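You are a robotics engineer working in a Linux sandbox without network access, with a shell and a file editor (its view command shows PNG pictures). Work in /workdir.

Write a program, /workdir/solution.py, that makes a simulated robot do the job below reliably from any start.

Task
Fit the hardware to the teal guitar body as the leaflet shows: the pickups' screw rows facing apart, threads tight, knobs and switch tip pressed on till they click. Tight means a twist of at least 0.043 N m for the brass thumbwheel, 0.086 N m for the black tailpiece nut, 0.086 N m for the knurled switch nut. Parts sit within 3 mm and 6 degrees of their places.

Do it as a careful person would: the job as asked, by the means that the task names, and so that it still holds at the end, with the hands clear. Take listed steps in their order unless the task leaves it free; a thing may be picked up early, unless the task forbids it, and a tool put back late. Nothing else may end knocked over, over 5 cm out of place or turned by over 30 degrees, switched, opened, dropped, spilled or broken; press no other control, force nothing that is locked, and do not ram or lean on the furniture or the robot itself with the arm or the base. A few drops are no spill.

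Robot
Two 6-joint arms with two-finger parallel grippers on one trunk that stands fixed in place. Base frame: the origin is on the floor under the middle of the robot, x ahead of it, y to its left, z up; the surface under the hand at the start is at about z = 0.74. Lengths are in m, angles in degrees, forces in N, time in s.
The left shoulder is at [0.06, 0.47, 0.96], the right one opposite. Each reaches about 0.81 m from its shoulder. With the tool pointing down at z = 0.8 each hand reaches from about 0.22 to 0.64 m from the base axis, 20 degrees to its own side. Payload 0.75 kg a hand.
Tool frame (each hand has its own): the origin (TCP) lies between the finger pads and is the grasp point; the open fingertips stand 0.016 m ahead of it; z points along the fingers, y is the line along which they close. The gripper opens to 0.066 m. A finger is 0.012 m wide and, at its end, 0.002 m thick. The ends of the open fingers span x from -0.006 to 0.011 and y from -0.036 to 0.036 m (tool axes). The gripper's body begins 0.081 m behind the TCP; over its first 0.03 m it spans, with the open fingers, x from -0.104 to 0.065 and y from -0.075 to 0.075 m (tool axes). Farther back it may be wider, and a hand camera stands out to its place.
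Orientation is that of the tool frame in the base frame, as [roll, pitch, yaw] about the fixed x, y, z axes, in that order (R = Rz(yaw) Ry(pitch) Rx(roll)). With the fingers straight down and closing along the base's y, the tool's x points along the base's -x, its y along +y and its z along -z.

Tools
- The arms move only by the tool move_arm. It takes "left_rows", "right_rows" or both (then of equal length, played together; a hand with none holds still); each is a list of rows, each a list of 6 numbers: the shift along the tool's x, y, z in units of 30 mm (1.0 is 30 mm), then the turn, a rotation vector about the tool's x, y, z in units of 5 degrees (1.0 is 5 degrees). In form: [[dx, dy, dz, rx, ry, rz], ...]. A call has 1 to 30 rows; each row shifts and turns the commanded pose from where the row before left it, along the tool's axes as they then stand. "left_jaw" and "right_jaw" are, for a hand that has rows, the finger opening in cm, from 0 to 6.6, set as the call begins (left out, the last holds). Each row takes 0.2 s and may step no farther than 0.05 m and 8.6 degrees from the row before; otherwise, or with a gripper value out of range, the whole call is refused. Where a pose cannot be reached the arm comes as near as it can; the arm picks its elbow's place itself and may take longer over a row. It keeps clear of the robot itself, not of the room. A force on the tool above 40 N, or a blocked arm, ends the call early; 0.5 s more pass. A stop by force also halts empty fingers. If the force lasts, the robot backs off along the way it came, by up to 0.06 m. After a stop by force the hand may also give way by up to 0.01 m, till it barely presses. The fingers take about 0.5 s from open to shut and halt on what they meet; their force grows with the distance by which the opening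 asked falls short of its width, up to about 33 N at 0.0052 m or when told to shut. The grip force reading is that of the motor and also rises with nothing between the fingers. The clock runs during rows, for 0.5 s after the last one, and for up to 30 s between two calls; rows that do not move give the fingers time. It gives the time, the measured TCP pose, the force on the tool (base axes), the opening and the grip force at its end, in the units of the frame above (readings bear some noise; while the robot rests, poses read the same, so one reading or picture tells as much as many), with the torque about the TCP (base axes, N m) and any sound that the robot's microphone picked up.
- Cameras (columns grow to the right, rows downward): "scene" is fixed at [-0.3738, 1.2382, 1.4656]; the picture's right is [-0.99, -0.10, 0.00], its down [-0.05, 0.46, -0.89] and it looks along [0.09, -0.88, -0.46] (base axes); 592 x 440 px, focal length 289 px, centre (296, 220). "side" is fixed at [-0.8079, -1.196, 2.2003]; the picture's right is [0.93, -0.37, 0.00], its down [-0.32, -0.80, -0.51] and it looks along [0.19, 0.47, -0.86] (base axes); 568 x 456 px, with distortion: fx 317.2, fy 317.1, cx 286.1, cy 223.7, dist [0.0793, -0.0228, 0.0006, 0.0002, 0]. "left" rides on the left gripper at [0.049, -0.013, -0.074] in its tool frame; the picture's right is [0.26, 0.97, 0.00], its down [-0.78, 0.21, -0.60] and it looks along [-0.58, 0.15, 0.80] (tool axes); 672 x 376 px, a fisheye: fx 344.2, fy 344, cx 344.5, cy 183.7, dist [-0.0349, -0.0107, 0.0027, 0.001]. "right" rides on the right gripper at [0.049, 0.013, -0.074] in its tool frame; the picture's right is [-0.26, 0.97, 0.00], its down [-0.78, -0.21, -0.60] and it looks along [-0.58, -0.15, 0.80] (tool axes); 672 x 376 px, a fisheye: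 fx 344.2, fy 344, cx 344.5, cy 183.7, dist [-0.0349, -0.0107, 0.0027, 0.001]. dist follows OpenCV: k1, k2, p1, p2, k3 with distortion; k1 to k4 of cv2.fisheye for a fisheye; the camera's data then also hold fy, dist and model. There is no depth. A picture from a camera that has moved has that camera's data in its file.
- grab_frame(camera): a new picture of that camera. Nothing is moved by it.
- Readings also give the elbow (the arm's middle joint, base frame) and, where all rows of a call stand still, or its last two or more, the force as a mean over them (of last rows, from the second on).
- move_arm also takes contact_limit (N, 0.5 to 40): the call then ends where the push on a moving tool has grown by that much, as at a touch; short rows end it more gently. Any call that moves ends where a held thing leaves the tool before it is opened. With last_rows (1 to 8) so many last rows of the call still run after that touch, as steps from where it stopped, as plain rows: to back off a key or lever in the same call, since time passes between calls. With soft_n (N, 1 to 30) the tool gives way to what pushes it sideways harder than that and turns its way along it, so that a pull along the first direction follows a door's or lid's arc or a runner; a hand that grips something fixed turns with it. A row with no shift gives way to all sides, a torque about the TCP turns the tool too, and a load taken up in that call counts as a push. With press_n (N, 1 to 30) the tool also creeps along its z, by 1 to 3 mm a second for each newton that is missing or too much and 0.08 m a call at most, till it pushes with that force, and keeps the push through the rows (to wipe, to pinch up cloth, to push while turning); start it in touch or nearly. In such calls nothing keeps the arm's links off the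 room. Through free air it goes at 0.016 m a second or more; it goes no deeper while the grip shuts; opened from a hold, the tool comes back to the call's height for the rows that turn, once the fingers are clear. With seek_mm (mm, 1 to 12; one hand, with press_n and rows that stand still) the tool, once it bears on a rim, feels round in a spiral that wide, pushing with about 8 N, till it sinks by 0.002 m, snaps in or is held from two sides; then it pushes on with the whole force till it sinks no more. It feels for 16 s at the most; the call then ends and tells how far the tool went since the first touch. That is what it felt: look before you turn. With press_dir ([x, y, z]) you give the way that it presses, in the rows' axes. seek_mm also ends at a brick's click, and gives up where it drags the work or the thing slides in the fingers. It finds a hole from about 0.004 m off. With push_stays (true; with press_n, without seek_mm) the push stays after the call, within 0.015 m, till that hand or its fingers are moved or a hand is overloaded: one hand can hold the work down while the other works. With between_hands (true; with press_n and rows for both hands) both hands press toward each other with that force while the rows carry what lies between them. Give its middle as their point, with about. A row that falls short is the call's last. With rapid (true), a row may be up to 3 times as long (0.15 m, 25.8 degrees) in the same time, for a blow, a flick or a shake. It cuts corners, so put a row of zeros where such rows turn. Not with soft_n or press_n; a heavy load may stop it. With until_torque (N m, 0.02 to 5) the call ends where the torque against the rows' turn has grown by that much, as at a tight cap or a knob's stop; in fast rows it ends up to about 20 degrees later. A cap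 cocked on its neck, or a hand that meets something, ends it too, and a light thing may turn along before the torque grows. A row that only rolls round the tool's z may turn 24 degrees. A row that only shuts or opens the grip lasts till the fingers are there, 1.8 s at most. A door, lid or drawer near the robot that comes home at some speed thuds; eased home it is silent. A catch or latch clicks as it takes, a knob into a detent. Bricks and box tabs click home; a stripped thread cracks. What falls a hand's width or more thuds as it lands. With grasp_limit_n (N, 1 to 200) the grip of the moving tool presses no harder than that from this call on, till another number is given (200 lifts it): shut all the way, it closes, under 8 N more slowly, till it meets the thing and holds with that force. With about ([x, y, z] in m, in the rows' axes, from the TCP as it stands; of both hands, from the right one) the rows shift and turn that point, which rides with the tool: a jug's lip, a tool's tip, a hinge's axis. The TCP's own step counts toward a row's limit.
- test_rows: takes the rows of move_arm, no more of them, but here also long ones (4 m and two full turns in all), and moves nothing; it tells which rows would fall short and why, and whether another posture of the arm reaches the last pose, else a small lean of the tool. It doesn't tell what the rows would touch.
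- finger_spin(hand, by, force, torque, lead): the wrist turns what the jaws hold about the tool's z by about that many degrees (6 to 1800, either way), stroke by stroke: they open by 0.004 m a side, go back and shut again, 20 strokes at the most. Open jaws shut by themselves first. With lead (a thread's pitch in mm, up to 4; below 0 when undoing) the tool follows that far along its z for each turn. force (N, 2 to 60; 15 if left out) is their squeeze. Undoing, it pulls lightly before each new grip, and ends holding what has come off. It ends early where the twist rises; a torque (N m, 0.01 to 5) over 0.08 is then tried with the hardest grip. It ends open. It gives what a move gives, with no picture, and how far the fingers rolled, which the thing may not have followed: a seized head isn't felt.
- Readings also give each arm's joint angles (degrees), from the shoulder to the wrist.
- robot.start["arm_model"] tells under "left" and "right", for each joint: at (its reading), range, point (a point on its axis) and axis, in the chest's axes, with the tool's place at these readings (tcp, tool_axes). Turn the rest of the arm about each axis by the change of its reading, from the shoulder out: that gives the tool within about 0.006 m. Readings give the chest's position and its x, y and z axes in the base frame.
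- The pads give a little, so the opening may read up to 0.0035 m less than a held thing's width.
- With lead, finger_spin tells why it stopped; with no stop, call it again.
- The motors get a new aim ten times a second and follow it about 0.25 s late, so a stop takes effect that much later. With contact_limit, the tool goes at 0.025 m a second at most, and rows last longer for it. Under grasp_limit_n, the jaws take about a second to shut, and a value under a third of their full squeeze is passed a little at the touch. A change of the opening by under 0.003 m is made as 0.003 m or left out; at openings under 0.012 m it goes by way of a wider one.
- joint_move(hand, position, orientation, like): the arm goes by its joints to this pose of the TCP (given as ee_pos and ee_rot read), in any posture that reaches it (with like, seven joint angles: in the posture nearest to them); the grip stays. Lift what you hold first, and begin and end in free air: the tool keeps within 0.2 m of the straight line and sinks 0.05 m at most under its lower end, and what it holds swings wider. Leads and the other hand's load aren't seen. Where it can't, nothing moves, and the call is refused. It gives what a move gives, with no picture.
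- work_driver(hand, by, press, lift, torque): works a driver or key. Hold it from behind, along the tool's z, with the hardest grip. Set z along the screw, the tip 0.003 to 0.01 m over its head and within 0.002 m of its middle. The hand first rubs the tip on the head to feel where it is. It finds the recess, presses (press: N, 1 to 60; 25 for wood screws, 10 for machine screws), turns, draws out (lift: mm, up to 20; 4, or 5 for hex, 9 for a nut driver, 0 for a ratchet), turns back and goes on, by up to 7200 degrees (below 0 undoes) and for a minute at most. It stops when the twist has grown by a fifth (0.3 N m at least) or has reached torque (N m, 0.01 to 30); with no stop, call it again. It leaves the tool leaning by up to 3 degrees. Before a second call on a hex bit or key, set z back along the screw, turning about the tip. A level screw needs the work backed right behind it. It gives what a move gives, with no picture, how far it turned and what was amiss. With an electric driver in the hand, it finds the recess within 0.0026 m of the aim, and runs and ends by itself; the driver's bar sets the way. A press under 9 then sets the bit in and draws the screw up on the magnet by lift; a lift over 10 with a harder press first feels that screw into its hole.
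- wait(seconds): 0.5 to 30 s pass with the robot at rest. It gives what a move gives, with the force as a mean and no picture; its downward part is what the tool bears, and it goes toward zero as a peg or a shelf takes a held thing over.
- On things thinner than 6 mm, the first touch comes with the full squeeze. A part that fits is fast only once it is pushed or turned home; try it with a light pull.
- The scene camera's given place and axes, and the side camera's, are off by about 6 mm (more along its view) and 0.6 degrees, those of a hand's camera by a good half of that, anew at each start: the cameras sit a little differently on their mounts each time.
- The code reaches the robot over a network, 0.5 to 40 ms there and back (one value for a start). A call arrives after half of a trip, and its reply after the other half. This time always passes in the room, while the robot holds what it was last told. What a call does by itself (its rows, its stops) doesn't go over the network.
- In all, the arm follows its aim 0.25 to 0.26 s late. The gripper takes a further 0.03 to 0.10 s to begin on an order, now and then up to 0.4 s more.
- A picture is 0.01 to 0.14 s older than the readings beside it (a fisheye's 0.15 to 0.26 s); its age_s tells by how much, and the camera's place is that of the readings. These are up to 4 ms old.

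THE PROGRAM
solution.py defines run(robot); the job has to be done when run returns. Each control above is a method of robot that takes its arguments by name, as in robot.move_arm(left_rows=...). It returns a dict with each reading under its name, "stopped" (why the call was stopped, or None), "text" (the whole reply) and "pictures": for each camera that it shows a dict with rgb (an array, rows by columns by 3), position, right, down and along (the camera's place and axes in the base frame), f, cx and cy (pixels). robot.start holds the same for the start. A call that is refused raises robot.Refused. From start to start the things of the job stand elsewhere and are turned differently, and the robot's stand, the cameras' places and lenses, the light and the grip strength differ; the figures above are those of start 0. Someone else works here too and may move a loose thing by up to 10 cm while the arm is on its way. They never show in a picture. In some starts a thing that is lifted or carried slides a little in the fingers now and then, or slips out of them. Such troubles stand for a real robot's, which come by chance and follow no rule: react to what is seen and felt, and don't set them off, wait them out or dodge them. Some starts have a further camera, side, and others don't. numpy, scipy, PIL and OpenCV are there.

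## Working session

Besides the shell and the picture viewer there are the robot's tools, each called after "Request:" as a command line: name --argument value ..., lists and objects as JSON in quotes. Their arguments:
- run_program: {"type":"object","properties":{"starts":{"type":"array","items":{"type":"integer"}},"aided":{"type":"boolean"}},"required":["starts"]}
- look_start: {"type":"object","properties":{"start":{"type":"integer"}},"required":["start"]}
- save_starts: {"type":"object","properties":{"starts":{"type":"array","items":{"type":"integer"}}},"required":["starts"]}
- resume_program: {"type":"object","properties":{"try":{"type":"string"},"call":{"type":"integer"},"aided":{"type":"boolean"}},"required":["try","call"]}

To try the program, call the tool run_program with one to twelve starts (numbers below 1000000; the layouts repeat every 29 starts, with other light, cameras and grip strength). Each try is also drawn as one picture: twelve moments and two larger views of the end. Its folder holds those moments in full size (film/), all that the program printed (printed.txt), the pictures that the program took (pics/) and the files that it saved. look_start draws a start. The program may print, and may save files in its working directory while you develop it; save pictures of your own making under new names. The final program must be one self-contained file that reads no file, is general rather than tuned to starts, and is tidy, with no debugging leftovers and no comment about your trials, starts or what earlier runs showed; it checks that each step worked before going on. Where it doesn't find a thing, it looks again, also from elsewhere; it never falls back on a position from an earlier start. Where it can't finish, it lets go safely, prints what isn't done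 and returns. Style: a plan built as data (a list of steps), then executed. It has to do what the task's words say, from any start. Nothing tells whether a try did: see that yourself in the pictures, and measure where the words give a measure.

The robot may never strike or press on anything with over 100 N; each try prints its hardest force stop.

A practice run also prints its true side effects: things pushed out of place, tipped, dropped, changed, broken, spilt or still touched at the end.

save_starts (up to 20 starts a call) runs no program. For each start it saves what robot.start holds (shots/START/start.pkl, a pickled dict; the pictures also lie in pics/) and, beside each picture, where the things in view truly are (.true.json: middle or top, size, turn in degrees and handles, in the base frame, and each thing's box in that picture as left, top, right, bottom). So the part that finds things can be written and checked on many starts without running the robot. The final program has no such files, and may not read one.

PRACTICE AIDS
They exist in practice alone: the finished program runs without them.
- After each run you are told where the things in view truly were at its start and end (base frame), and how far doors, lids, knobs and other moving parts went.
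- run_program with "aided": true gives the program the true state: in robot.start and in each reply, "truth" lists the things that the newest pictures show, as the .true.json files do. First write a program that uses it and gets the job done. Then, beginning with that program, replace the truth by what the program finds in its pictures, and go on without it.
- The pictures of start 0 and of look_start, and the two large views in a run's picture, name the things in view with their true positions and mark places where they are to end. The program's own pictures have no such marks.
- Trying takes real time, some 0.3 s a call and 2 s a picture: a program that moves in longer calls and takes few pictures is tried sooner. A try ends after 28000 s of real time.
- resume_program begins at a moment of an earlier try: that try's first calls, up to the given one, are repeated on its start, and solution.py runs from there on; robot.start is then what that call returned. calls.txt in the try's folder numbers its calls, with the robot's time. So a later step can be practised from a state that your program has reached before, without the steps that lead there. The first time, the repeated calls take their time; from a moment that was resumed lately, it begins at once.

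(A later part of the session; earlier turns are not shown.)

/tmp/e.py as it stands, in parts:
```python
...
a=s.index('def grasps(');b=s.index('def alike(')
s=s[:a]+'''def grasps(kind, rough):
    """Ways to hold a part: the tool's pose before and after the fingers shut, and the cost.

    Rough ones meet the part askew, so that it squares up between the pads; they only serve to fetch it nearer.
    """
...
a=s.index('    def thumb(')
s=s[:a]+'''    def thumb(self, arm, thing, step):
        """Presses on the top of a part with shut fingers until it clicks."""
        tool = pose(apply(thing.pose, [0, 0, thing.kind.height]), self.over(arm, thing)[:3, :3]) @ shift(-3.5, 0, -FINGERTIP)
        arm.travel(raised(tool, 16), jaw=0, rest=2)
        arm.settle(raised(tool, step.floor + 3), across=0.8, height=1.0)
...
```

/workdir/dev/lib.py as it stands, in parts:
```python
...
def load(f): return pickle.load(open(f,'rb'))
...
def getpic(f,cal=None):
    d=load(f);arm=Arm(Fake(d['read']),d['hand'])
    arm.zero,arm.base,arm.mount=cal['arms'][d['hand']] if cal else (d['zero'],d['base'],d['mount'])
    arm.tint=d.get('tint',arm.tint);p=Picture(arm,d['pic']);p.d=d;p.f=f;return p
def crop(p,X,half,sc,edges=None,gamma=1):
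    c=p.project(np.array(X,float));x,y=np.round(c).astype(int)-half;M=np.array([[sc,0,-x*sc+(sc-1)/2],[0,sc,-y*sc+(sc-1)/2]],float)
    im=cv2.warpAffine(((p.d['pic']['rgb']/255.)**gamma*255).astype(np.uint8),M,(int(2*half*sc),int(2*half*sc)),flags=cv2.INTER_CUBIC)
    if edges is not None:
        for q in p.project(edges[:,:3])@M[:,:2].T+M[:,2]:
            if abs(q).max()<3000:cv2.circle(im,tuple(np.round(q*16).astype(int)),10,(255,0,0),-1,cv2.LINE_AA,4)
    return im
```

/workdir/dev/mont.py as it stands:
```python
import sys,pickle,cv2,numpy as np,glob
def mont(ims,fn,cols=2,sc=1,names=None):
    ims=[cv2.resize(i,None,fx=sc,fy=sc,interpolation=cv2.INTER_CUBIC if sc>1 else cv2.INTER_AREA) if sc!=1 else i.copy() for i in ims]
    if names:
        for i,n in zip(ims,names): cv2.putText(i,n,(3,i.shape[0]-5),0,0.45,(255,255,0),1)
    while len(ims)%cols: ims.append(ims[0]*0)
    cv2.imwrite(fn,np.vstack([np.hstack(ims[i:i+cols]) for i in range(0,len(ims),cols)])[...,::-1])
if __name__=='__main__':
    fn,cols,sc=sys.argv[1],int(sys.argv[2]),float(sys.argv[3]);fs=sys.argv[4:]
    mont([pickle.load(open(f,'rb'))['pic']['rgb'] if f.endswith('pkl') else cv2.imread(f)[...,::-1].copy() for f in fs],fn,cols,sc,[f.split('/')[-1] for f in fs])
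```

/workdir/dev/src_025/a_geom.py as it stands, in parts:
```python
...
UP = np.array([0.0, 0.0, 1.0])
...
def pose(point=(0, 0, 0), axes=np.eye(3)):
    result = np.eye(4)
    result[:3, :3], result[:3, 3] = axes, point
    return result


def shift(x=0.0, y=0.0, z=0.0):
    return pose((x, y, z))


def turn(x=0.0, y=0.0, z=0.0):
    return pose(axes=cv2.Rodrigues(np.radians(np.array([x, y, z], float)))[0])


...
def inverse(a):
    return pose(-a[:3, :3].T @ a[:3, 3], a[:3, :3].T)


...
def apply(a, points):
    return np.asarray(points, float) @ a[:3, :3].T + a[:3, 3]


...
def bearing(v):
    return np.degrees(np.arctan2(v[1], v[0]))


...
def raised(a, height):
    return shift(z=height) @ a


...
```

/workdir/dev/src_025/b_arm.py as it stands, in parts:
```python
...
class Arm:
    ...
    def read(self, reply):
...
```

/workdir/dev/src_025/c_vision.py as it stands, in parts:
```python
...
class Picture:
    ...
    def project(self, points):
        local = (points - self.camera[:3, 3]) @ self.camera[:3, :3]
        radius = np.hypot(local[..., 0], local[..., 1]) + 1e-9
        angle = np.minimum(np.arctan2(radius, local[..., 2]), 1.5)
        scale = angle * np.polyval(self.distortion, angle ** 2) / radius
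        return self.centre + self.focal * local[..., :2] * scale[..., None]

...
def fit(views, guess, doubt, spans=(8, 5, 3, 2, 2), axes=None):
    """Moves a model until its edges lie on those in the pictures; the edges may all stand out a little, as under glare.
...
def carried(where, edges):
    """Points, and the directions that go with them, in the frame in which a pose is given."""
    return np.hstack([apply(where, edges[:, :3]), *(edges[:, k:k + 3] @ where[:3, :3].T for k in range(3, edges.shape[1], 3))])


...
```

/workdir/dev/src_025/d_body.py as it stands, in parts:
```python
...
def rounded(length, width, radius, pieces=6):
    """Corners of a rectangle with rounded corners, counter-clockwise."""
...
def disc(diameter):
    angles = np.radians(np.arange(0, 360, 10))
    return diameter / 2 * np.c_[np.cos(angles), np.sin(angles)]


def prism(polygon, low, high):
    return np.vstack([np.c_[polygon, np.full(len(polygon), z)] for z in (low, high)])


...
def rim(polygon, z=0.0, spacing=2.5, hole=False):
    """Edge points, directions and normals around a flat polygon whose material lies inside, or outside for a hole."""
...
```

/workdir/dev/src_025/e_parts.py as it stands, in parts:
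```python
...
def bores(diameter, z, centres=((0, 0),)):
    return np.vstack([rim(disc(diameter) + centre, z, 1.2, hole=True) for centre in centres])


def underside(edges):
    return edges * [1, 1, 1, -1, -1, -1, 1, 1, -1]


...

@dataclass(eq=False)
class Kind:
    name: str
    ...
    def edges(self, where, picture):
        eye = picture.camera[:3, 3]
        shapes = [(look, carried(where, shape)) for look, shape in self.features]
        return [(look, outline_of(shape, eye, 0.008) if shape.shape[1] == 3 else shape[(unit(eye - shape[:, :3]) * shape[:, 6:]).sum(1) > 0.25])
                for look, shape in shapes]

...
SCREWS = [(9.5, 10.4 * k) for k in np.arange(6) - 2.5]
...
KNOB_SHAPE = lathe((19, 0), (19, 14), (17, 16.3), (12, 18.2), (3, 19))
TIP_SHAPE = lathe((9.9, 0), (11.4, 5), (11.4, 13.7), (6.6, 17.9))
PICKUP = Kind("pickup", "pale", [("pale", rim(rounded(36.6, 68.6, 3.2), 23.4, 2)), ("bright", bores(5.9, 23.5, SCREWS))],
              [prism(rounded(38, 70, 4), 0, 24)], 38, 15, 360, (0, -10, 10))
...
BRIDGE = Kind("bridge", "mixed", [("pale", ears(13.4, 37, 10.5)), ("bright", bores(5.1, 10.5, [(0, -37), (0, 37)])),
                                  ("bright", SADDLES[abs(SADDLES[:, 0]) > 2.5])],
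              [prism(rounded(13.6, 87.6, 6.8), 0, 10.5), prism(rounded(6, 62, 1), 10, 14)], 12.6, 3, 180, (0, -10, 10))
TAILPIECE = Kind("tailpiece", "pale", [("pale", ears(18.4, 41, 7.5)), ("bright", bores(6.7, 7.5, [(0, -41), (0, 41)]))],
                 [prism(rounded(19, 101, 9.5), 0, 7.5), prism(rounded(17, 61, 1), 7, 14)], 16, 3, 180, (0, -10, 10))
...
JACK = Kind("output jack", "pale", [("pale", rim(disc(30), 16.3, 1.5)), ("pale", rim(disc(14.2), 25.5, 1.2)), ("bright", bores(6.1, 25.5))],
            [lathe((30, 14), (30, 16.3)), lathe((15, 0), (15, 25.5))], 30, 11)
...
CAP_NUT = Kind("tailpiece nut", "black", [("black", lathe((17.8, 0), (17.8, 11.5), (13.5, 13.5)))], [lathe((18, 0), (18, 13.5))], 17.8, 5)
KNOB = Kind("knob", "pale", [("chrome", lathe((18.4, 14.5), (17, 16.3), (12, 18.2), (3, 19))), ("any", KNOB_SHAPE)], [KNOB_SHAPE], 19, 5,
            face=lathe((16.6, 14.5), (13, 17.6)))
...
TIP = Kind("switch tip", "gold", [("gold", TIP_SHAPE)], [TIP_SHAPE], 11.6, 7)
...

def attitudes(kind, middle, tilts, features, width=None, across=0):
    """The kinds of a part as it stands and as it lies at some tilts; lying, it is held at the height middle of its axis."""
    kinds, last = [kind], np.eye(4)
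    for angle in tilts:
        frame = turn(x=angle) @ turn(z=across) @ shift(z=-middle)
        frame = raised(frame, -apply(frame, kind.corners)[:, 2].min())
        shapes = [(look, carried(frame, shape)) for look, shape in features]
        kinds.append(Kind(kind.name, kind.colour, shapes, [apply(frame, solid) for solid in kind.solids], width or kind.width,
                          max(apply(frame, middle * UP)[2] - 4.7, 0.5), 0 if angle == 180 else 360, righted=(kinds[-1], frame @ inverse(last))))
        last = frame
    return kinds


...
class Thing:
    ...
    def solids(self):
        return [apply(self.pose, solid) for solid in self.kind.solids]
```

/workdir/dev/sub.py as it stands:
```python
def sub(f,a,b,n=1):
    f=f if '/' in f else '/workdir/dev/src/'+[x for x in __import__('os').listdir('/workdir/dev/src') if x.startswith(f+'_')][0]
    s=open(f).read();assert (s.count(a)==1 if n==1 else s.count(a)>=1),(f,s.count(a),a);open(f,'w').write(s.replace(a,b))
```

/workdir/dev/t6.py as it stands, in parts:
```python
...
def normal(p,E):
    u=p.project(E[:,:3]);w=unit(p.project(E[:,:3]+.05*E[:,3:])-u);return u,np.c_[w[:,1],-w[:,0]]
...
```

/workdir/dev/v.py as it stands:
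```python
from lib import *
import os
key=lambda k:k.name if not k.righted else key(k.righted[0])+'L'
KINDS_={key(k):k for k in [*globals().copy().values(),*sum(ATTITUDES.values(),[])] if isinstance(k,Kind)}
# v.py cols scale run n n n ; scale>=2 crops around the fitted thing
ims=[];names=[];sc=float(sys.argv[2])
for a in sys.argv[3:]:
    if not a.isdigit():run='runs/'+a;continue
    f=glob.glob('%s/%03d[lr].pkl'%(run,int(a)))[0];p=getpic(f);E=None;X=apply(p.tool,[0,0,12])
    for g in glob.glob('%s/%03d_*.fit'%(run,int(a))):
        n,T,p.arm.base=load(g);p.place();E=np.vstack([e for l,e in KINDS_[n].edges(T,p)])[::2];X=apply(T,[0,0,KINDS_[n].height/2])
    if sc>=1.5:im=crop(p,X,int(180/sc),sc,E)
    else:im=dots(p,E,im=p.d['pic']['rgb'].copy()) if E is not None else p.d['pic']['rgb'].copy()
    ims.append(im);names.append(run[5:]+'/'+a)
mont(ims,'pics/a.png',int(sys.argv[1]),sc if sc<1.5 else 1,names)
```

```bash
cd /workdir && for x in 023_start7:42 024_start29:164 024_start47:877 025_start64:159 020_start0:293 020_start1:564 024_start32:1107; do r=${x%:*}; n=${x#*:}; echo "== $r"; sed -n "$((n-3)),$((n+9))p" runs/$r/log.txt | grep -v steer | sed 's/  */ /g' | cut -c1-160; done
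```

```text
== 023_start7
 at [ 0.33 -0.25 -0.87 -0.33 0.44 0.51] t143 #82 gap 50.0 ff 0 F [-6. -3. 5.] 
 around p37 switch plate [ 0.3 0.2 -0. -0.1 0. 0. ] 102/103
 shut [-0.31 1.4 -1.13 0.08 0.38 -0.02] t146 #85 gap 30.3 ff 33 F [-5. -2. 11.] 
 #86 >> heard: thud | stopped in row 16 (right hand): the held thing left the tool; the commanded pose is now the measured one
TROUBLE the right arm was stopped on its way: stopped in row 16 (right hand): the held thing left the tool; the commanded pose is now the measured one t151 #87 
 body [-1.15 -0.04 0.17 0.01 -0.01 0.01] 60 60
 spot switch plate 0.04 0.01
 body [-0. -0.26 -0.01 -0. 0. -0.08] 1 1
 spot switch plate 0.04 0.01
 body [ 1.94 0.29 -0.22 -0.09 -0.01 -0.01] 157 164
 body [-1.03 -0.19 -0.2 -0.02 0. -0.17] 100 102
 body [ 0.22 0.2 -0.08 0.03 -0.01 0.14] 173 173
 body [-0.53 -0.14 -0.27 -0.03 0.12 0.09] 153 155
== 024_start29
 at [-0.1 0.11 -0.23 0.37 -0.65 -0.28] t343 #204 gap 66.0 ff 0 F [ 4. -1. 4.] 
 shut [ 0.07 0.27 0.39 0.46 -0.86 -0.29] t345 #205 gap 48.3 ff 32 F [ 0. -1. 6.] 
 #206 >> stopped in row 12 (left hand): the held thing left the tool; the commanded pose is now the measured one
TROUBLE the left arm was stopped on its way: stopped in row 12 (left hand): the held thing left the tool; the commanded pose is now the measured one t349 #207 g
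 body [ 0.9 0.27 0.39 -0.01 0.02 -0.18] 39 55
 spot pickup ring 0.87 0.08 0.06 0.06 0.06 0.05
 leg left relay cost 4.7 lean 0 t353 #211 gap 66.0 ff 0 F [-0. 0. -8.] 
 inspect p59 pickup ring [-0.2 -0.2 -0.8 0.1 -0. 0.2] 232/233
 at [-0.77 -0.54 0.03 -0. -0.14 -0.05] t361 #216 gap 66.0 ff 0 F [ 7. -2. -0.] 
 shut [-0.22 -1. 0.03 0.09 -0.04 -0.24] t362 #217 gap 48.3 ff 33 F [ 8. -3. 1.] 
== 024_start47
 at [-0.78 -0.57 -0.55 0.03 0.09 -0.25] t2349 #1613 gap 26.7 ff 0 F [ 6. -6. 1.] 
 shut [ 0.32 -0.25 0.15 0.12 0.09 -0.46] t2351 #1614 gap 19.1 ff 33 F [ 8. -7. 2.] 
 in hand p465 knob [-2.8 0.3 -0.8 0.1 0.1 -0. ] 31/42
 #1616 >> stopped in row 8 (left hand): the held thing left the tool; the commanded pose is now the measured one
TROUBLE the left arm was stopped on its way: stopped in row 8 (left hand): the held thing left the tool; the commanded pose is now the measured one t2355 #1617 
 body [ -2. -11.2 -0.26 0.05 -0.01 2.47] 96 202
 spot knob 0.51B 0.32B 0.28B 0.19B 0.19 0.16
 leg left last cost 0.0 lean 0 t2360 #1622 gap 66.0 ff 0 F [ 3. -2. -7.] 
 body [ 14.17 -16.51 0.27 0.01 0.02 -9. ] 29 135
 inspect p467 knob [ 0.5 -1.2 0.5 -0.1 0.1 -0. ] 33/42
 at [ 0.15 0.45 0.19 0.29 -0.77 -0.1 ] t2366 #1626 gap 34.9 ff 0 F [ 1. -2. 5.] 
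 shut [ 0.65 2.14 1.84 0.5 -0.62 -2.09] t2368 #1627 gap 23.6 ff 33 F [ 4. -3. 9.] 
== 025_start64
 at [ 0.21 0.48 0.27 0.15 0.09 -0.12] t437 #226 gap 32.0 ff 0 F [10. -4. -3.] 
 shut [ 0.71 1.31 0.99 0.15 0.3 -0.12] t439 #227 gap 17.5 ff 26 F [17. -5. -0.] 
 #228 >> stopped in row 10 (left hand): the held thing left the tool; the commanded pose is now the measured one
FAILED (7, 50, 'x') Traceback (most recent call last):
 File "solution.py", line 1913, in run
 try:drop(s,PLAN[i[0]],*i[1:])
 ~~~~^^^^^^^^^^^^^^^^^^^^^
 File "solution.py", line 1889, in drop
 arm.travel(best[1],s.hang(thing),rest=1);arm.set_jaw(OPEN,6);thing.pose,thing.held=arm.tool@thing.held,None
 ~~~~~~~~~~^^^^^^^^^^^^^^^^^^^^^^^^^^^^^^
 File "solution.py", line 338, in travel
 raise Trouble(f"the {self.name} arm was stopped on its way: {stopped}")
== 020_start0
 #202 >> left joints allow a turn about the tool's z of: [320.0, -20.0]
 #203 >> left joints allow a turn about the tool's z of: [140.0, -200.0] | stopped in row 14 (left hand): the held thing left the tool; the commanded pose is no
 #204 >> left joints allow a turn about the tool's z of: [140.0, -200.0]
 stroke 2275 [1.28 7.87 0.47] -0.07 t424 #204 gap 7.6 ff 12 F [-2. 3. 2.] 
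TROUBLE the fingers lost the thumbwheel
 #205 >> left joints allow a turn about the tool's z of: [140.0, -200.0]
 #206 >> left joints allow a turn about the tool's z of: [140.0, -200.0]
 #207 >> left joints allow a turn about the tool's z of: [140.0, -200.0]
 #209 >> right joints allow a turn about the tool's z of: [160.0, -180.0]
 #210 >> right joints allow a turn about the tool's z of: [160.0, -180.0]
 #211 >> right joints allow a turn about the tool's z of: [160.0, -180.0]
== 020_start1
 #349 >> left joints allow a turn about the tool's z of: [70.0, -270.0]
 #350 >> left joints allow a turn about the tool's z of: [20.0, -320.0] | stopped in row 8 (left hand): the held thing left the tool; the commanded pose is now 
 #351 >> left joints allow a turn about the tool's z of: [20.0, -320.0] | stopped in row 1 (left hand): the held thing left the tool; the commanded pose is now 
 stroke 2454 [7.63 2.32 4.2 ] 0.0 t583 #351 gap 0.0 ff 26 F [ 5. -4. 1.] 
TROUBLE the fingers lost the tailpiece nut
 #352 >> left joints allow a turn about the tool's z of: [20.0, -320.0]
 #353 >> left joints allow a turn about the tool's z of: [20.0, -320.0]
 #354 >> left joints allow a turn about the tool's z of: [20.0, -320.0]
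 #356 >> right joints allow a turn about the tool's z of: [160.0, -180.0]
 #357 >> right joints allow a turn about the tool's z of: [160.0, -180.0]
 #358 >> right joints allow a turn about the tool's z of: [160.0, -180.0]
== 024_start32
 at [ 0.34 -0.14 0.12 0.84 -0.4 0.16] t2520 #1747 gap 34.9 ff 0 F [10. 6. 3.] 
 shut [-1.68 0.5 1.47 0.82 -0.3 0.26] t2522 #1748 gap 17.7 ff 28 F [-0. -0. -0.] 
 in hand p444 switch nut [-1.1 -0.4 1.4 -0.1 0.2 0. ] 42/57
 #1750 >> stopped in row 9 (right hand): the held thing left the tool; the commanded pose is now the measured one
TROUBLE the right arm was stopped on its way: stopped in row 9 (right hand): the held thing left the tool; the commanded pose is now the measured one t2526 #175
 body [ 0. 0. 0. 0. 0. -0.] 0 40
 body [ 1.24 -5.18 -0.29 0.05 -0.01 -0.5 ] 49 53
 relocated p446 switch nut [ 0.9 -2.6 -3.3 -5.3 5.1 -0.1] 73/123
 leg right relay cost 15.0 lean 9 t2536 #1758 gap 66.0 ff 0 F [-23. -18. -2.] 
 body [ 2. -0.08 -0.8 -0.01 0.07 -0.55] 30 38
 inspect p447 switch nut [-0.5 -5.3 -0.5 -0. 0. -0. ] 20/59
TROUBLE the switch nut is not where it was t2545 #1760 gap 66.0 ff 0 F [20. 15. -2.] 
 body [ 0.47 0.38 0.04 0. 0.01 -0.05] 32 32
```

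```bash
cd /workdir && cat > dev/d1.py <<'E'
from lib import *
# lists every picture of the drop runs that shows a toppled part
CASES=[]
for s in (60,62,64):
    for f in sorted(glob.glob(f'/workdir/runs/025_start{s}/[01]*[lr].pkl')):
        if int(f[-8:-5])<36: continue
        d=load(f)
        for t in d['truth'] or []:
            if t['tilt']>30 and t['name'].split()[-1] in('knob','nut','jack','panel','thumbwheel','bridge','pickup','tailpiece') and t['centre'][2]>.7 and t['centre'][2]<.8:
                CASES.append((f,t))
if __name__=='__main__':
    best={}
    for f,t in CASES:
        p=getpic(f);X=np.array(t['centre'])*1000;u=p.project(X);d=np.linalg.norm(X-p.camera[:3,3])
        if 20<u[0]<650 and 20<u[1]<356 and not p.hidden[int(u[1]),int(u[0])]:
            best.setdefault((f.split('/')[-2],t['name'],tuple(t['centre']),t['tilt']),[]).append((d,f))
    ims=[];names=[]
    for k,v in best.items():
        v.sort();print(k,[(round(d),f[-8:-4]) for d,f in v[:6]])
        for d,f in (v[0],v[min(3,len(v)-1)]):
            ims.append(crop(getpic(f),np.array(k[2])*1000,55,2));names.append(k[0][-2:]+f[-8:-4]+' %d'%k[3])
    mont(ims,'/workdir/pics/a.png',6,1,names)
E
cd dev; python3 d1.py
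```

```text
('025_start60', 'chrome dome knob', (0.388, -0.494, 0.749), 90) [(186, '044r'), (188, '042r'), (190, '043r'), (193, '076r'), (206, '052r'), (207, '082r')]
('025_start60', 'chrome dome knob', (0.775, -0.449, 0.749), 90) [(190, '066r'), (193, '059r'), (198, '067r'), (198, '058r'), (204, '065r'), (221, '074r')]
('025_start60', 'black tailpiece nut', (0.766, -0.467, 0.749), 87) [(181, '066r'), (198, '065r'), (199, '067r'), (210, '074r'), (229, '073r'), (236, '063r')]
('025_start60', 'black tailpiece nut', (0.704, -0.487, 0.749), 87) [(181, '074r'), (193, '073r'), (193, '075r'), (207, '071r'), (214, '070r'), (227, '072r')]
('025_start60', 'output jack', (0.338, -0.533, 0.753), 180) [(181, '083r'), (184, '081r'), (185, '082r'), (220, '080r'), (225, '079r'), (229, '078r')]
('025_start62', 'chrome dome knob', (0.3, -0.23, 0.749), 90) [(185, '043r'), (189, '042r'), (191, '041r'), (212, '098r'), (217, '039r'), (223, '038r')]
('025_start62', 'output jack', (0.272, -0.353, 0.752), 65) [(163, '072r'), (183, '071r'), (186, '070r'), (188, '069r'), (207, '100r'), (213, '099r')]
('025_start62', 'six-saddle bridge', (0.579, 0.271, 0.748), 90) [(188, '084l'), (189, '085l'), (190, '083l'), (226, '081l'), (261, '092l'), (266, '082l')]
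('025_start62', 'brass thumbwheel', (0.343, -0.312, 0.744), 180) [(190, '100r'), (195, '098r'), (196, '099r'), (221, '097r'), (234, '095r'), (239, '096r')]
('025_start64', 'chrome dome knob', (0.56, -0.443, 0.749), 87) [(179, '043r'), (179, '051r'), (182, '050r'), (182, '049r'), (182, '057r'), (183, '041r')]
('025_start64', 'chrome dome knob', (0.626, -0.475, 0.749), 90) [(222, '047r')]
('025_start64', 'chrome dome knob', (0.648, -0.454, 0.749), 90) [(181, '059r'), (181, '058r'), (216, '057r'), (222, '055r'), (232, '054r'), (436, '073r')]
('025_start64', 'chrome dome knob', (0.636, -0.481, 0.749), 90) [(214, '055r'), (440, '069r'), (442, '073r')]
('025_start64', 'output jack', (0.334, -0.277, 0.754), 135) [(167, '070r'), (173, '069r'), (177, '067r'), (179, '068r'), (225, '065r'), (230, '066r')]
('025_start64', 'output jack', (0.348, -0.244, 0.754), 135) [(185, '074r'), (197, '075r'), (223, '071r'), (243, '072r'), (295, '091r'), (331, '088r')]
('025_start64', 'six-saddle bridge', (0.661, 0.357, 0.747), 180) [(182, '083l'), (188, '081l'), (189, '082l'), (221, '080l'), (227, '078l'), (233, '079l')]
('025_start64', 'brass thumbwheel', (0.241, -0.427, 0.744), 180) [(184, '092r'), (188, '090r'), (189, '091r'), (226, '089r'), (232, '088r')]
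('025_start64', 'covered pickup', (0.307, 0.334, 0.759), 90) [(173, '098l'), (174, '097l'), (176, '099l'), (208, '095l'), (212, '094l'), (216, '096l')]
('025_start64', 'chrome tailpiece', (0.517, 0.335, 0.749), 90) [(286, '096l'), (300, '097l'), (330, '094l')]
```

View /workdir/pics/a.png

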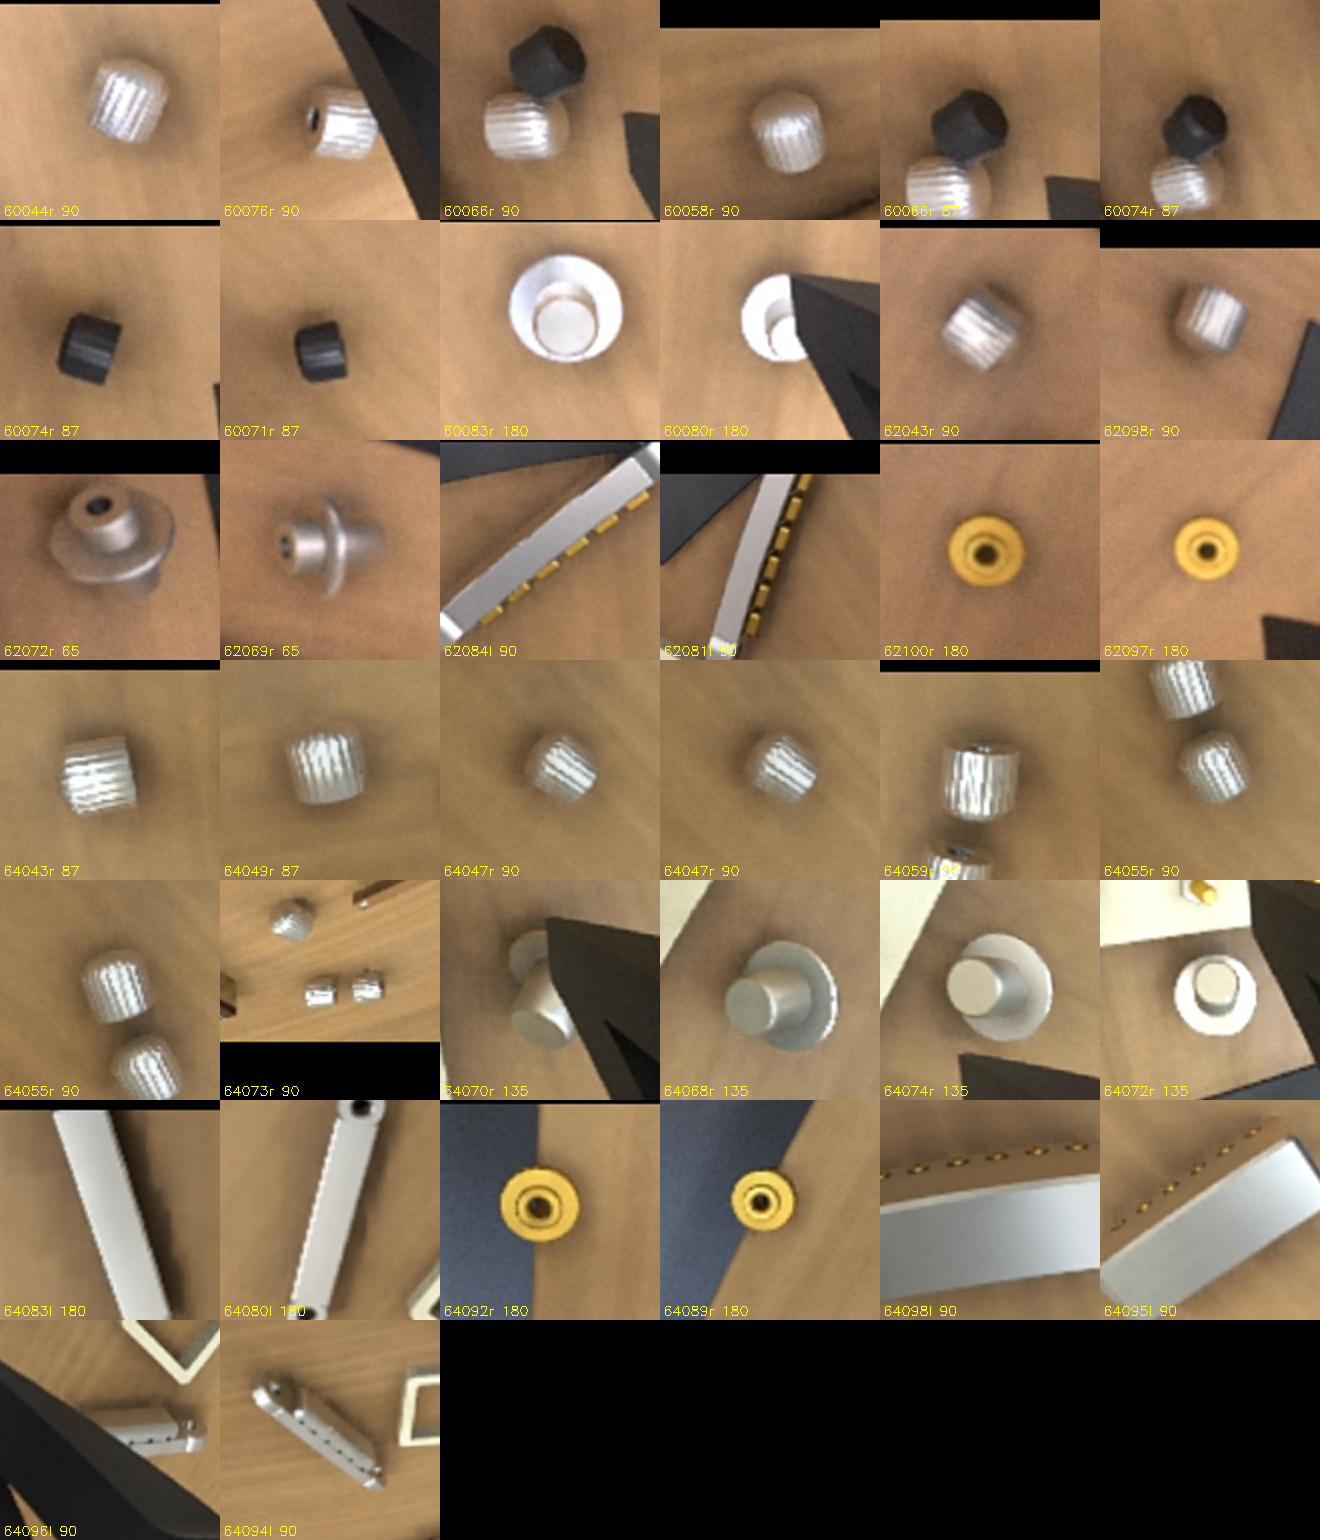

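```bash
cd /workdir && PYTHONPATH=dev python3 - <<'E'
from sub import sub
old=open('dev/src/e_parts.py').read()
a=old.index('def attitudes');b=old.index('@dataclass(eq=False)\nclass Thing')
sub('e',old[a:b],'''def resting(frame, corners):
    return raised(frame, -apply(frame, corners)[:, 2].min())


def fallen(kind, frame, features, width, grip, period, righted):
    shapes = [(look, carried(frame, shape)) for look, shape in features]
    return Kind(kind.name, kind.colour, shapes, [apply(frame, solid) for solid in kind.solids], width, grip, period, righted=righted)


def toppled(kind, middle, tilts, features):
    """The kinds of a round part as it stands and as it lies at some tilts; lying, it is held at the height middle of its axis."""
    kinds, last = [kind], np.eye(4)
    for angle in tilts:
        frame = resting(turn(x=angle) @ shift(z=-middle), kind.corners)
        grip = max(apply(frame, middle * UP)[2] - 4.7, 0.5)
        kinds.append(fallen(kind, frame, features, kind.width, grip, 360 * (angle < 180), (kinds[-1], frame @ inverse(last))))
        last = frame
    return kinds


def rolled(kind, features):
    """The kinds of a long part as it stands and as it lies on its flank; it is righted by setting it on its edge, from where it tips back."""
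    frame = resting(turn(y=90) @ shift(z=-kind.height / 2), kind.corners)
    on_edge = raised(resting(turn(y=42), kind.corners), 1.5)
    return [kind, fallen(kind, frame, features, kind.height, max(kind.width / 2 - 2, 6), 360, (kind, frame @ inverse(on_edge)))]


ATTITUDES = {kinds[0]: kinds for kinds in (
    toppled(TIP, 9, (90,), [("gold", TIP_SHAPE), ("any", rim(disc(6.6), 17.9, 1.2)), ("any", underside(rim(disc(9.9), 0, 1.8)))]),
    toppled(KNOB, 8, (90,), [("any", KNOB_SHAPE), ("any", underside(rim(disc(18.6), 0, 2))), ("bright", underside(bores(5.5, 0)))]),
    toppled(CAP_NUT, 6.5, (88,), CAP_NUT.features),
    toppled(JACK, 15.2, (65, 135, 180), [("any", JACK.solids[0]), ("any", underside(rim(disc(15), 0, 1.5))), ("any", rim(disc(14.2), 25.5, 1.5)),
                                         ("bright", bores(6.1, 25.5))]),
    rolled(BRIDGE, [("mixed", prism(rounded(12.6, 86, 5), 0, 10.5)), ("gold", prism(rounded(6, 61, 1), 11, 14))]),
    rolled(TAILPIECE, [("any", TAILPIECE.solids[0]), ("any", prism(rounded(16, 61, 1), 0, 14))]),
    rolled(PICKUP, [("any", prism(rounded(37.4, 69.4, 3.6), 0, 23.6)), ("bright", bores(5.9, 23.5, SCREWS))]),
)}


''')
E
cat > dev/d2.py <<'E'
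from lib import *
import time
K={'knob':KNOB,'nut':CAP_NUT,'jack':JACK,'bridge':BRIDGE,'tailpiece':TAILPIECE,'pickup':PICKUP}
groups={}
for s in (60,62,64):
    for f in sorted(glob.glob(f'/workdir/runs/025_start{s}/[01]*[lr].pkl')):
        if int(f[-8:-5])<19: continue
        d=load(f);p=None
        for t in d['truth'] or []:
            k=K.get(t['name'].split()[-1])
            if k and 'switch' not in t['name'] and .7<t['centre'][2]<.77:
                p=p or getpic(f);X=np.array(t['centre'])*1000;u=p.project(X);dd=np.linalg.norm(X-p.camera[:3,3])
                if dd<235 and 40<u[0]<630 and 30<u[1]<340 and not p.hidden[int(u[1])-12:int(u[1])+12,int(u[0])-12:int(u[0])+12].any() and p.gap>60:
                    groups.setdefault((s,k,tuple(t['centre']),t['tilt'],t['yaw']),[]).append((dd,f))
pickle.dump({(k[0],k[1].name,*k[2:]):v for k,v in groups.items()},open('/workdir/dev/groups.pk','wb'))
for k,v in groups.items():print(k[0],k[1].name,k[2:],len(v))
E
python3 dev/d2.py
```

```text
60 output jack ((0.315, -0.529, 0.753), 0, -80.0) 5
60 knob ((0.703, -0.45, 0.75), 0, -42.0) 2
60 tailpiece nut ((0.635, -0.353, 0.747), 0, -107.0) 4
60 tailpiece nut ((0.634, -0.286, 0.747), 0, 96.0) 2
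60 pickup ((0.314, 0.349, 0.752), 0, 121.0) 4
60 tailpiece ((0.555, 0.336, 0.747), 0, 20.0) 2
60 pickup ((0.657, 0.276, 0.752), 0, 117.0) 4
60 knob ((0.388, -0.494, 0.749), 90, -37.0) 6
60 knob ((0.376, -0.44, 0.75), 0, -38.0) 7
60 knob ((0.775, -0.449, 0.749), 90, -85.0) 5
60 knob ((0.735, -0.275, 0.75), 0, 135.0) 1
60 tailpiece nut ((0.766, -0.467, 0.749), 87, 109.0) 5
60 tailpiece nut ((0.704, -0.487, 0.749), 87, 62.0) 6
60 output jack ((0.338, -0.533, 0.753), 180, -113.0) 5
60 bridge ((0.321, 0.258, 0.747), 0, 134.0) 1
60 bridge ((0.335, 0.272, 0.747), 0, 30.0) 7
60 tailpiece ((0.531, 0.297, 0.747), 0, 74.0) 4
60 pickup ((0.323, 0.356, 0.752), 0, 64.0) 6
62 knob ((0.272, -0.212, 0.75), 0, 64.0) 2
62 output jack ((0.676, -0.273, 0.753), 0, -141.0) 2
62 knob ((0.474, -0.283, 0.75), 0, -1.0) 10
62 pickup ((0.284, 0.314, 0.752), 0, 149.0) 2
62 knob ((0.3, -0.23, 0.749), 90, -95.0) 10
62 tailpiece nut ((0.475, -0.384, 0.747), 0, 123.0) 6
62 tailpiece nut ((0.272, -0.351, 0.747), 0, -81.0) 1
62 knob ((0.387, -0.266, 0.75), 0, -6.0) 7
62 output jack ((0.272, -0.353, 0.752), 65, -173.0) 12
62 bridge ((0.526, 0.364, 0.747), 0, -102.0) 1
62 tailpiece ((0.625, 0.389, 0.747), 0, 144.0) 4
62 bridge ((0.579, 0.271, 0.748), 90, 32.0) 4
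62 tailpiece ((0.619, 0.401, 0.747), 0, 27.0) 6
62 knob ((0.682, -0.223, 0.75), 0, -156.0) 2
64 output jack ((0.301, -0.29, 0.753), 0, 167.0) 2
64 knob ((0.565, -0.473, 0.75), 0, -123.0) 2
64 knob ((0.643, -0.224, 0.75), 0, 23.0) 3
64 pickup ((0.306, 0.319, 0.752), 0, -51.0) 2
64 pickup ((0.421, 0.389, 0.752), 0, 142.0) 3
64 knob ((0.56, -0.443, 0.749), 87, -95.0) 15
64 knob ((0.618, -0.455, 0.75), 0, 79.0) 2
64 knob ((0.626, -0.475, 0.749), 90, 10.0) 1
64 knob ((0.724, -0.252, 0.75), 0, 77.0) 1
64 knob ((0.648, -0.454, 0.749), 90, 164.0) 5
64 knob ((0.636, -0.481, 0.749), 90, -25.0) 1
64 tailpiece nut ((0.513, -0.259, 0.747), 0, 29.0) 5
64 tailpiece nut ((0.487, -0.303, 0.747), 0, -154.0) 1
64 output jack ((0.334, -0.277, 0.754), 135, 91.0) 4
64 tailpiece nut ((0.487, -0.225, 0.747), 0, -155.0) 3
64 output jack ((0.348, -0.244, 0.754), 135, 177.0) 3
64 bridge ((0.643, 0.328, 0.747), 0, 59.0) 1
64 bridge ((0.661, 0.357, 0.747), 180, -161.0) 6
64 tailpiece ((0.529, 0.316, 0.747), 0, 114.0) 2
64 pickup ((0.307, 0.334, 0.759), 90, -8.0) 6
```

```bash
cd /workdir && cat > dev/d3.py <<'E'
from lib import *
import time
G=load('/workdir/dev/groups.pk');KN={k.name:k for k in ATTITUDES}
rng=np.random.default_rng(0)
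only=sys.argv[1:]
def table(views,kind,point):
    out=[]
    for att in ATTITUDES[kind]:
        best=None
        for a in np.arange(0,att.period or 1,15 if kind.period else 20):
            fs=[fit([(*v,att.edges)],shift(*point)@turn(z=a),(4,4,0.7,.3,.3,6 if att.period else .1),(12,8,5,3,2),np.eye(4)) for v in views]
            m,s=sum(f.matched for f in fs),sum(f.seen for f in fs)
            if best is None or m/(s+20)>best[0]:best=(m/(s+20),m,s,a,bearing(fs[0].pose[:2,0]))
        out.append(best)
    return out
for k,v in G.items():
    if len(v)<2 or only and k[1].split()[-1] not in only:continue
    v=sorted(v)[:3];ps=[getpic(f) for d,f in v];t0=time.time()
    o=table([(p,p.hidden) for p in ps],KN[k[1]],np.r_[np.array(k[2][:2])*1000+rng.normal(0,1.5,2),740])
    print(k[0],k[1][-6:],'tilt',k[3],'yaw',k[4],len(v),' | '.join('%.2f %d/%d y%.0f'%(b[0],b[1],b[2],b[4]) for b in o),'%.1fs'%(time.time()-t0),flush=True)
E
python3 dev/d3.py
```

```text
60 t jack tilt 0 yaw -80.0 3 0.66 238/342 y0 | 0.45 88/175 y-105 | 0.82 165/181 y63 | 0.60 124/185 y-0 2.2s
60 knob tilt 0 yaw -42.0 2 0.87 120/118 y0 | 0.65 58/69 y-100 0.7s
60 ce nut tilt 0 yaw -107.0 3 0.83 130/136 y0 | 0.64 102/140 y-98 0.8s
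60 ce nut tilt 0 yaw 96.0 2 0.78 82/85 y0 | 0.62 66/86 y-90 0.6s
60 pickup tilt 0 yaw 121.0 3 0.71 379/513 y121 | 0.75 210/261 y121 2.9s
60 lpiece tilt 0 yaw 20.0 2 0.66 116/156 y11 | 0.72 269/353 y-160 1.8s
60 pickup tilt 0 yaw 117.0 3 0.67 333/474 y116 | 0.86 208/223 y-63 2.8s
60 knob tilt 90 yaw -37.0 3 0.66 125/170 y0 | 0.79 92/97 y142 0.9s
60 knob tilt 0 yaw -38.0 3 0.73 139/170 y-0 | 0.42 49/97 y81 0.9s
60 knob tilt 90 yaw -85.0 3 0.73 132/162 y-0 | 1.08 123/94 y-83 1.1s
60 ce nut tilt 87 yaw 109.0 3 0.47 65/118 y0 | 0.73 102/120 y-60 0.6s
60 ce nut tilt 87 yaw 62.0 3 0.37 51/119 y0 | 0.86 120/120 y61 0.5s
60 t jack tilt 180 yaw -113.0 3 0.52 189/342 y0 | 0.39 77/176 y-121 | 0.54 110/182 y-180 | 1.14 247/196 y-0 1.3s
60 bridge tilt 0 yaw 30.0 3 0.95 369/370 y30 | 0.51 341/650 y-150 2.1s
60 lpiece tilt 0 yaw 74.0 3 0.92 229/229 y74 | 0.74 400/523 y74 1.6s
60 pickup tilt 0 yaw 64.0 3 0.74 436/567 y64 | 0.87 273/294 y63 1.6s
62 knob tilt 0 yaw 64.0 2 0.75 101/115 y-0 | 0.37 32/66 y30 0.4s
62 t jack tilt 0 yaw -141.0 2 0.64 159/228 y0 | 0.48 85/158 y-82 | 0.48 69/123 y171 | 0.79 115/125 y-0 0.8s
62 knob tilt 0 yaw -1.0 3 0.71 138/174 y0 | 0.50 77/134 y115 0.6s
62 pickup tilt 0 yaw 149.0 2 0.80 319/381 y149 | 0.64 116/162 y149 1.0s
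62 knob tilt 90 yaw -95.0 3 0.50 94/169 y0 | 0.61 71/97 y178 0.6s
62 ce nut tilt 0 yaw 123.0 3 0.80 118/127 y-0 | 0.50 74/129 y65 0.7s
62 knob tilt 0 yaw -6.0 3 0.64 110/153 y-0 | 0.50 71/123 y-61 0.6s
62 t jack tilt 65 yaw -173.0 3 0.14 51/342 y-0 | 0.39 62/141 y179 | 0.49 101/185 y-8 | 0.28 62/200 y0 1.4s
62 lpiece tilt 0 yaw 144.0 3 0.93 274/276 y144 | 0.71 331/449 y143 1.4s
62 bridge tilt 90 yaw 32.0 3 0.23 90/370 y120 | 0.41 265/621 y122 1.8s
62 lpiece tilt 0 yaw 27.0 3 0.90 184/185 y29 | 0.78 370/454 y27 1.6s
62 knob tilt 0 yaw -156.0 2 0.69 83/101 y0 | 0.43 48/92 y136 0.4s
64 t jack tilt 0 yaw 167.0 2 0.62 154/228 y0 | 0.43 74/151 y-73 | 0.87 130/130 y102 | 0.92 138/130 y0 0.9s
64 knob tilt 0 yaw -123.0 2 0.64 88/118 y0 | 0.44 38/67 y159 0.5s
64 knob tilt 0 yaw 23.0 3 0.81 159/176 y0 | 0.68 84/103 y-74 0.7s
64 pickup tilt 0 yaw -51.0 2 0.74 297/383 y-51 | 0.50 101/181 y-52 1.1s
64 pickup tilt 0 yaw 142.0 3 0.81 468/555 y141 | 0.39 130/312 y-61 1.7s
64 knob tilt 87 yaw -95.0 3 0.48 95/176 y-0 | 0.75 91/101 y93 0.6s
64 knob tilt 0 yaw 79.0 2 0.72 100/118 y-0 | 0.45 55/101 y163 0.4s
64 knob tilt 90 yaw 164.0 3 0.63 118/168 y-0 | 0.80 93/96 y-15 0.6s
64 ce nut tilt 0 yaw 29.0 3 0.83 122/127 y0 | 0.75 113/130 y-62 0.5s
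64 t jack tilt 135 yaw 91.0 3 0.23 82/342 y-0 | 0.43 87/181 y153 | 0.83 171/186 y-71 | 0.36 79/200 y0 1.3s
64 ce nut tilt 0 yaw -155.0 3 0.84 108/108 y0 | 0.74 96/110 y-72 0.5s
64 t jack tilt 135 yaw 177.0 3 0.33 116/331 y-0 | 0.45 103/208 y13 | 1.11 217/175 y-168 | 0.66 128/174 y0 1.4s
64 bridge tilt 180 yaw -161.0 3 0.52 169/306 y9 | 0.49 301/589 y18 2.4s
64 lpiece tilt 0 yaw 114.0 2 0.89 174/175 y114 | 0.76 274/342 y114 1.4s
64 pickup tilt 90 yaw -8.0 3 0.26 157/573 y81 | 1.03 325/295 y81 2.2s
```

```bash
cd /workdir && cat > dev/d4.py <<'E'
from lib import *
G=load('/workdir/dev/groups.pk');KN={k.name:k for k in ATTITUDES}
ims=[];names=[]
for k,v in G.items():
    if not(k[3]>30 and k[1].split()[-1] in sys.argv[1:] and len(v)>1):continue
    kinds=ATTITUDES[KN[k[1]]];att=kinds[1] if len(kinds)==2 else kinds[{65:1,135:2,180:3}[k[3]]]
    for d,f in sorted(v)[:6]:
        p=getpic(f);X=np.r_[np.array(k[2][:2])*1000,740]
        fs=[fit([(p,p.hidden,att.edges)],shift(*X)@turn(z=a),(4,4,0.7,.3,.3,6),(12,8,5,3,2),np.eye(4)) for a in range(0,360,20)]
        b=max(fs,key=lambda f:f.matched/(f.seen+7))
        ims.append(crop(p,X+10*UP,44,2.5,np.vstack([e for l,e in att.edges(b.pose,p)])));names.append('%s %d/%d y%.0f'%(f[-8:-4],b.matched,b.seen,bearing(b.pose[:2,0])))
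mont(ims,'/workdir/pics/a.png',6,1,names)
E
python3 dev/d4.py jack knob
```

```text
Traceback (most recent call last):
  File "/workdir/dev/d4.py", line 11, in <module>
    ims.append(crop(p,X+10*UP,44,2.5,np.vstack([e for l,e in att.edges(b.pose,p)])));names.append('%s %d/%d y%.0f'%(f[-8:-4],b.matched,b.seen,bearing(b.pose[:2,0])))
                                     ~~~~~~~~~^^^^^^^^^^^^^^^^^^^^^^^^^^^^^^^^^^^^
ValueError: all the input array dimensions except for the concatenation axis must match exactly, but along dimension 1, the array at index 0 has size 6 and the array at index 1 has size 9
```

View /workdir/pics/a.png

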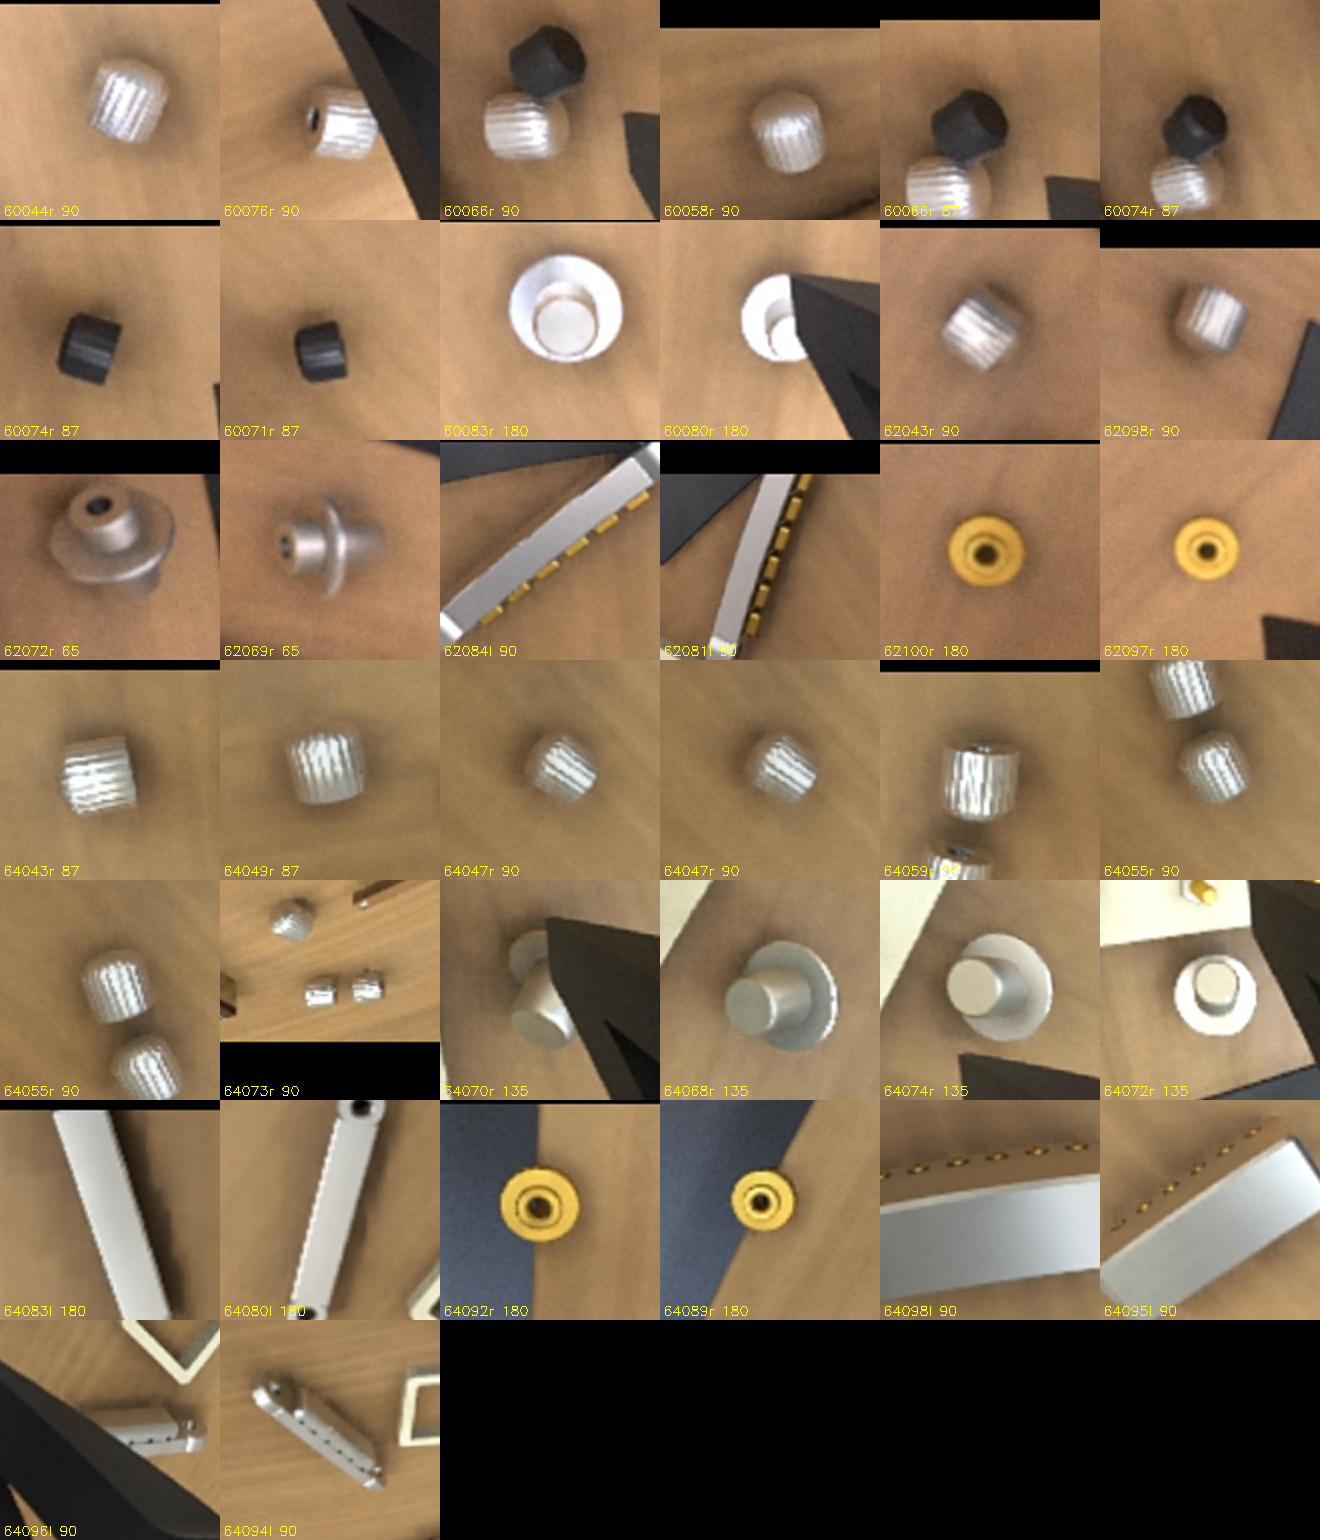

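```bash
cd /workdir && sed -i 's/np.vstack(\[e for l,e in/np.vstack([e[:,:3] for l,e in/' dev/d4.py dev/v.py && sed -i 's/sorted(v)\[:6\]/sorted(v)[:4]/;s/a.png.,6,1/a.png'"'"',6,1/' dev/d4.py && python3 dev/d4.py jack knob && echo ok
```

```text
ok
```

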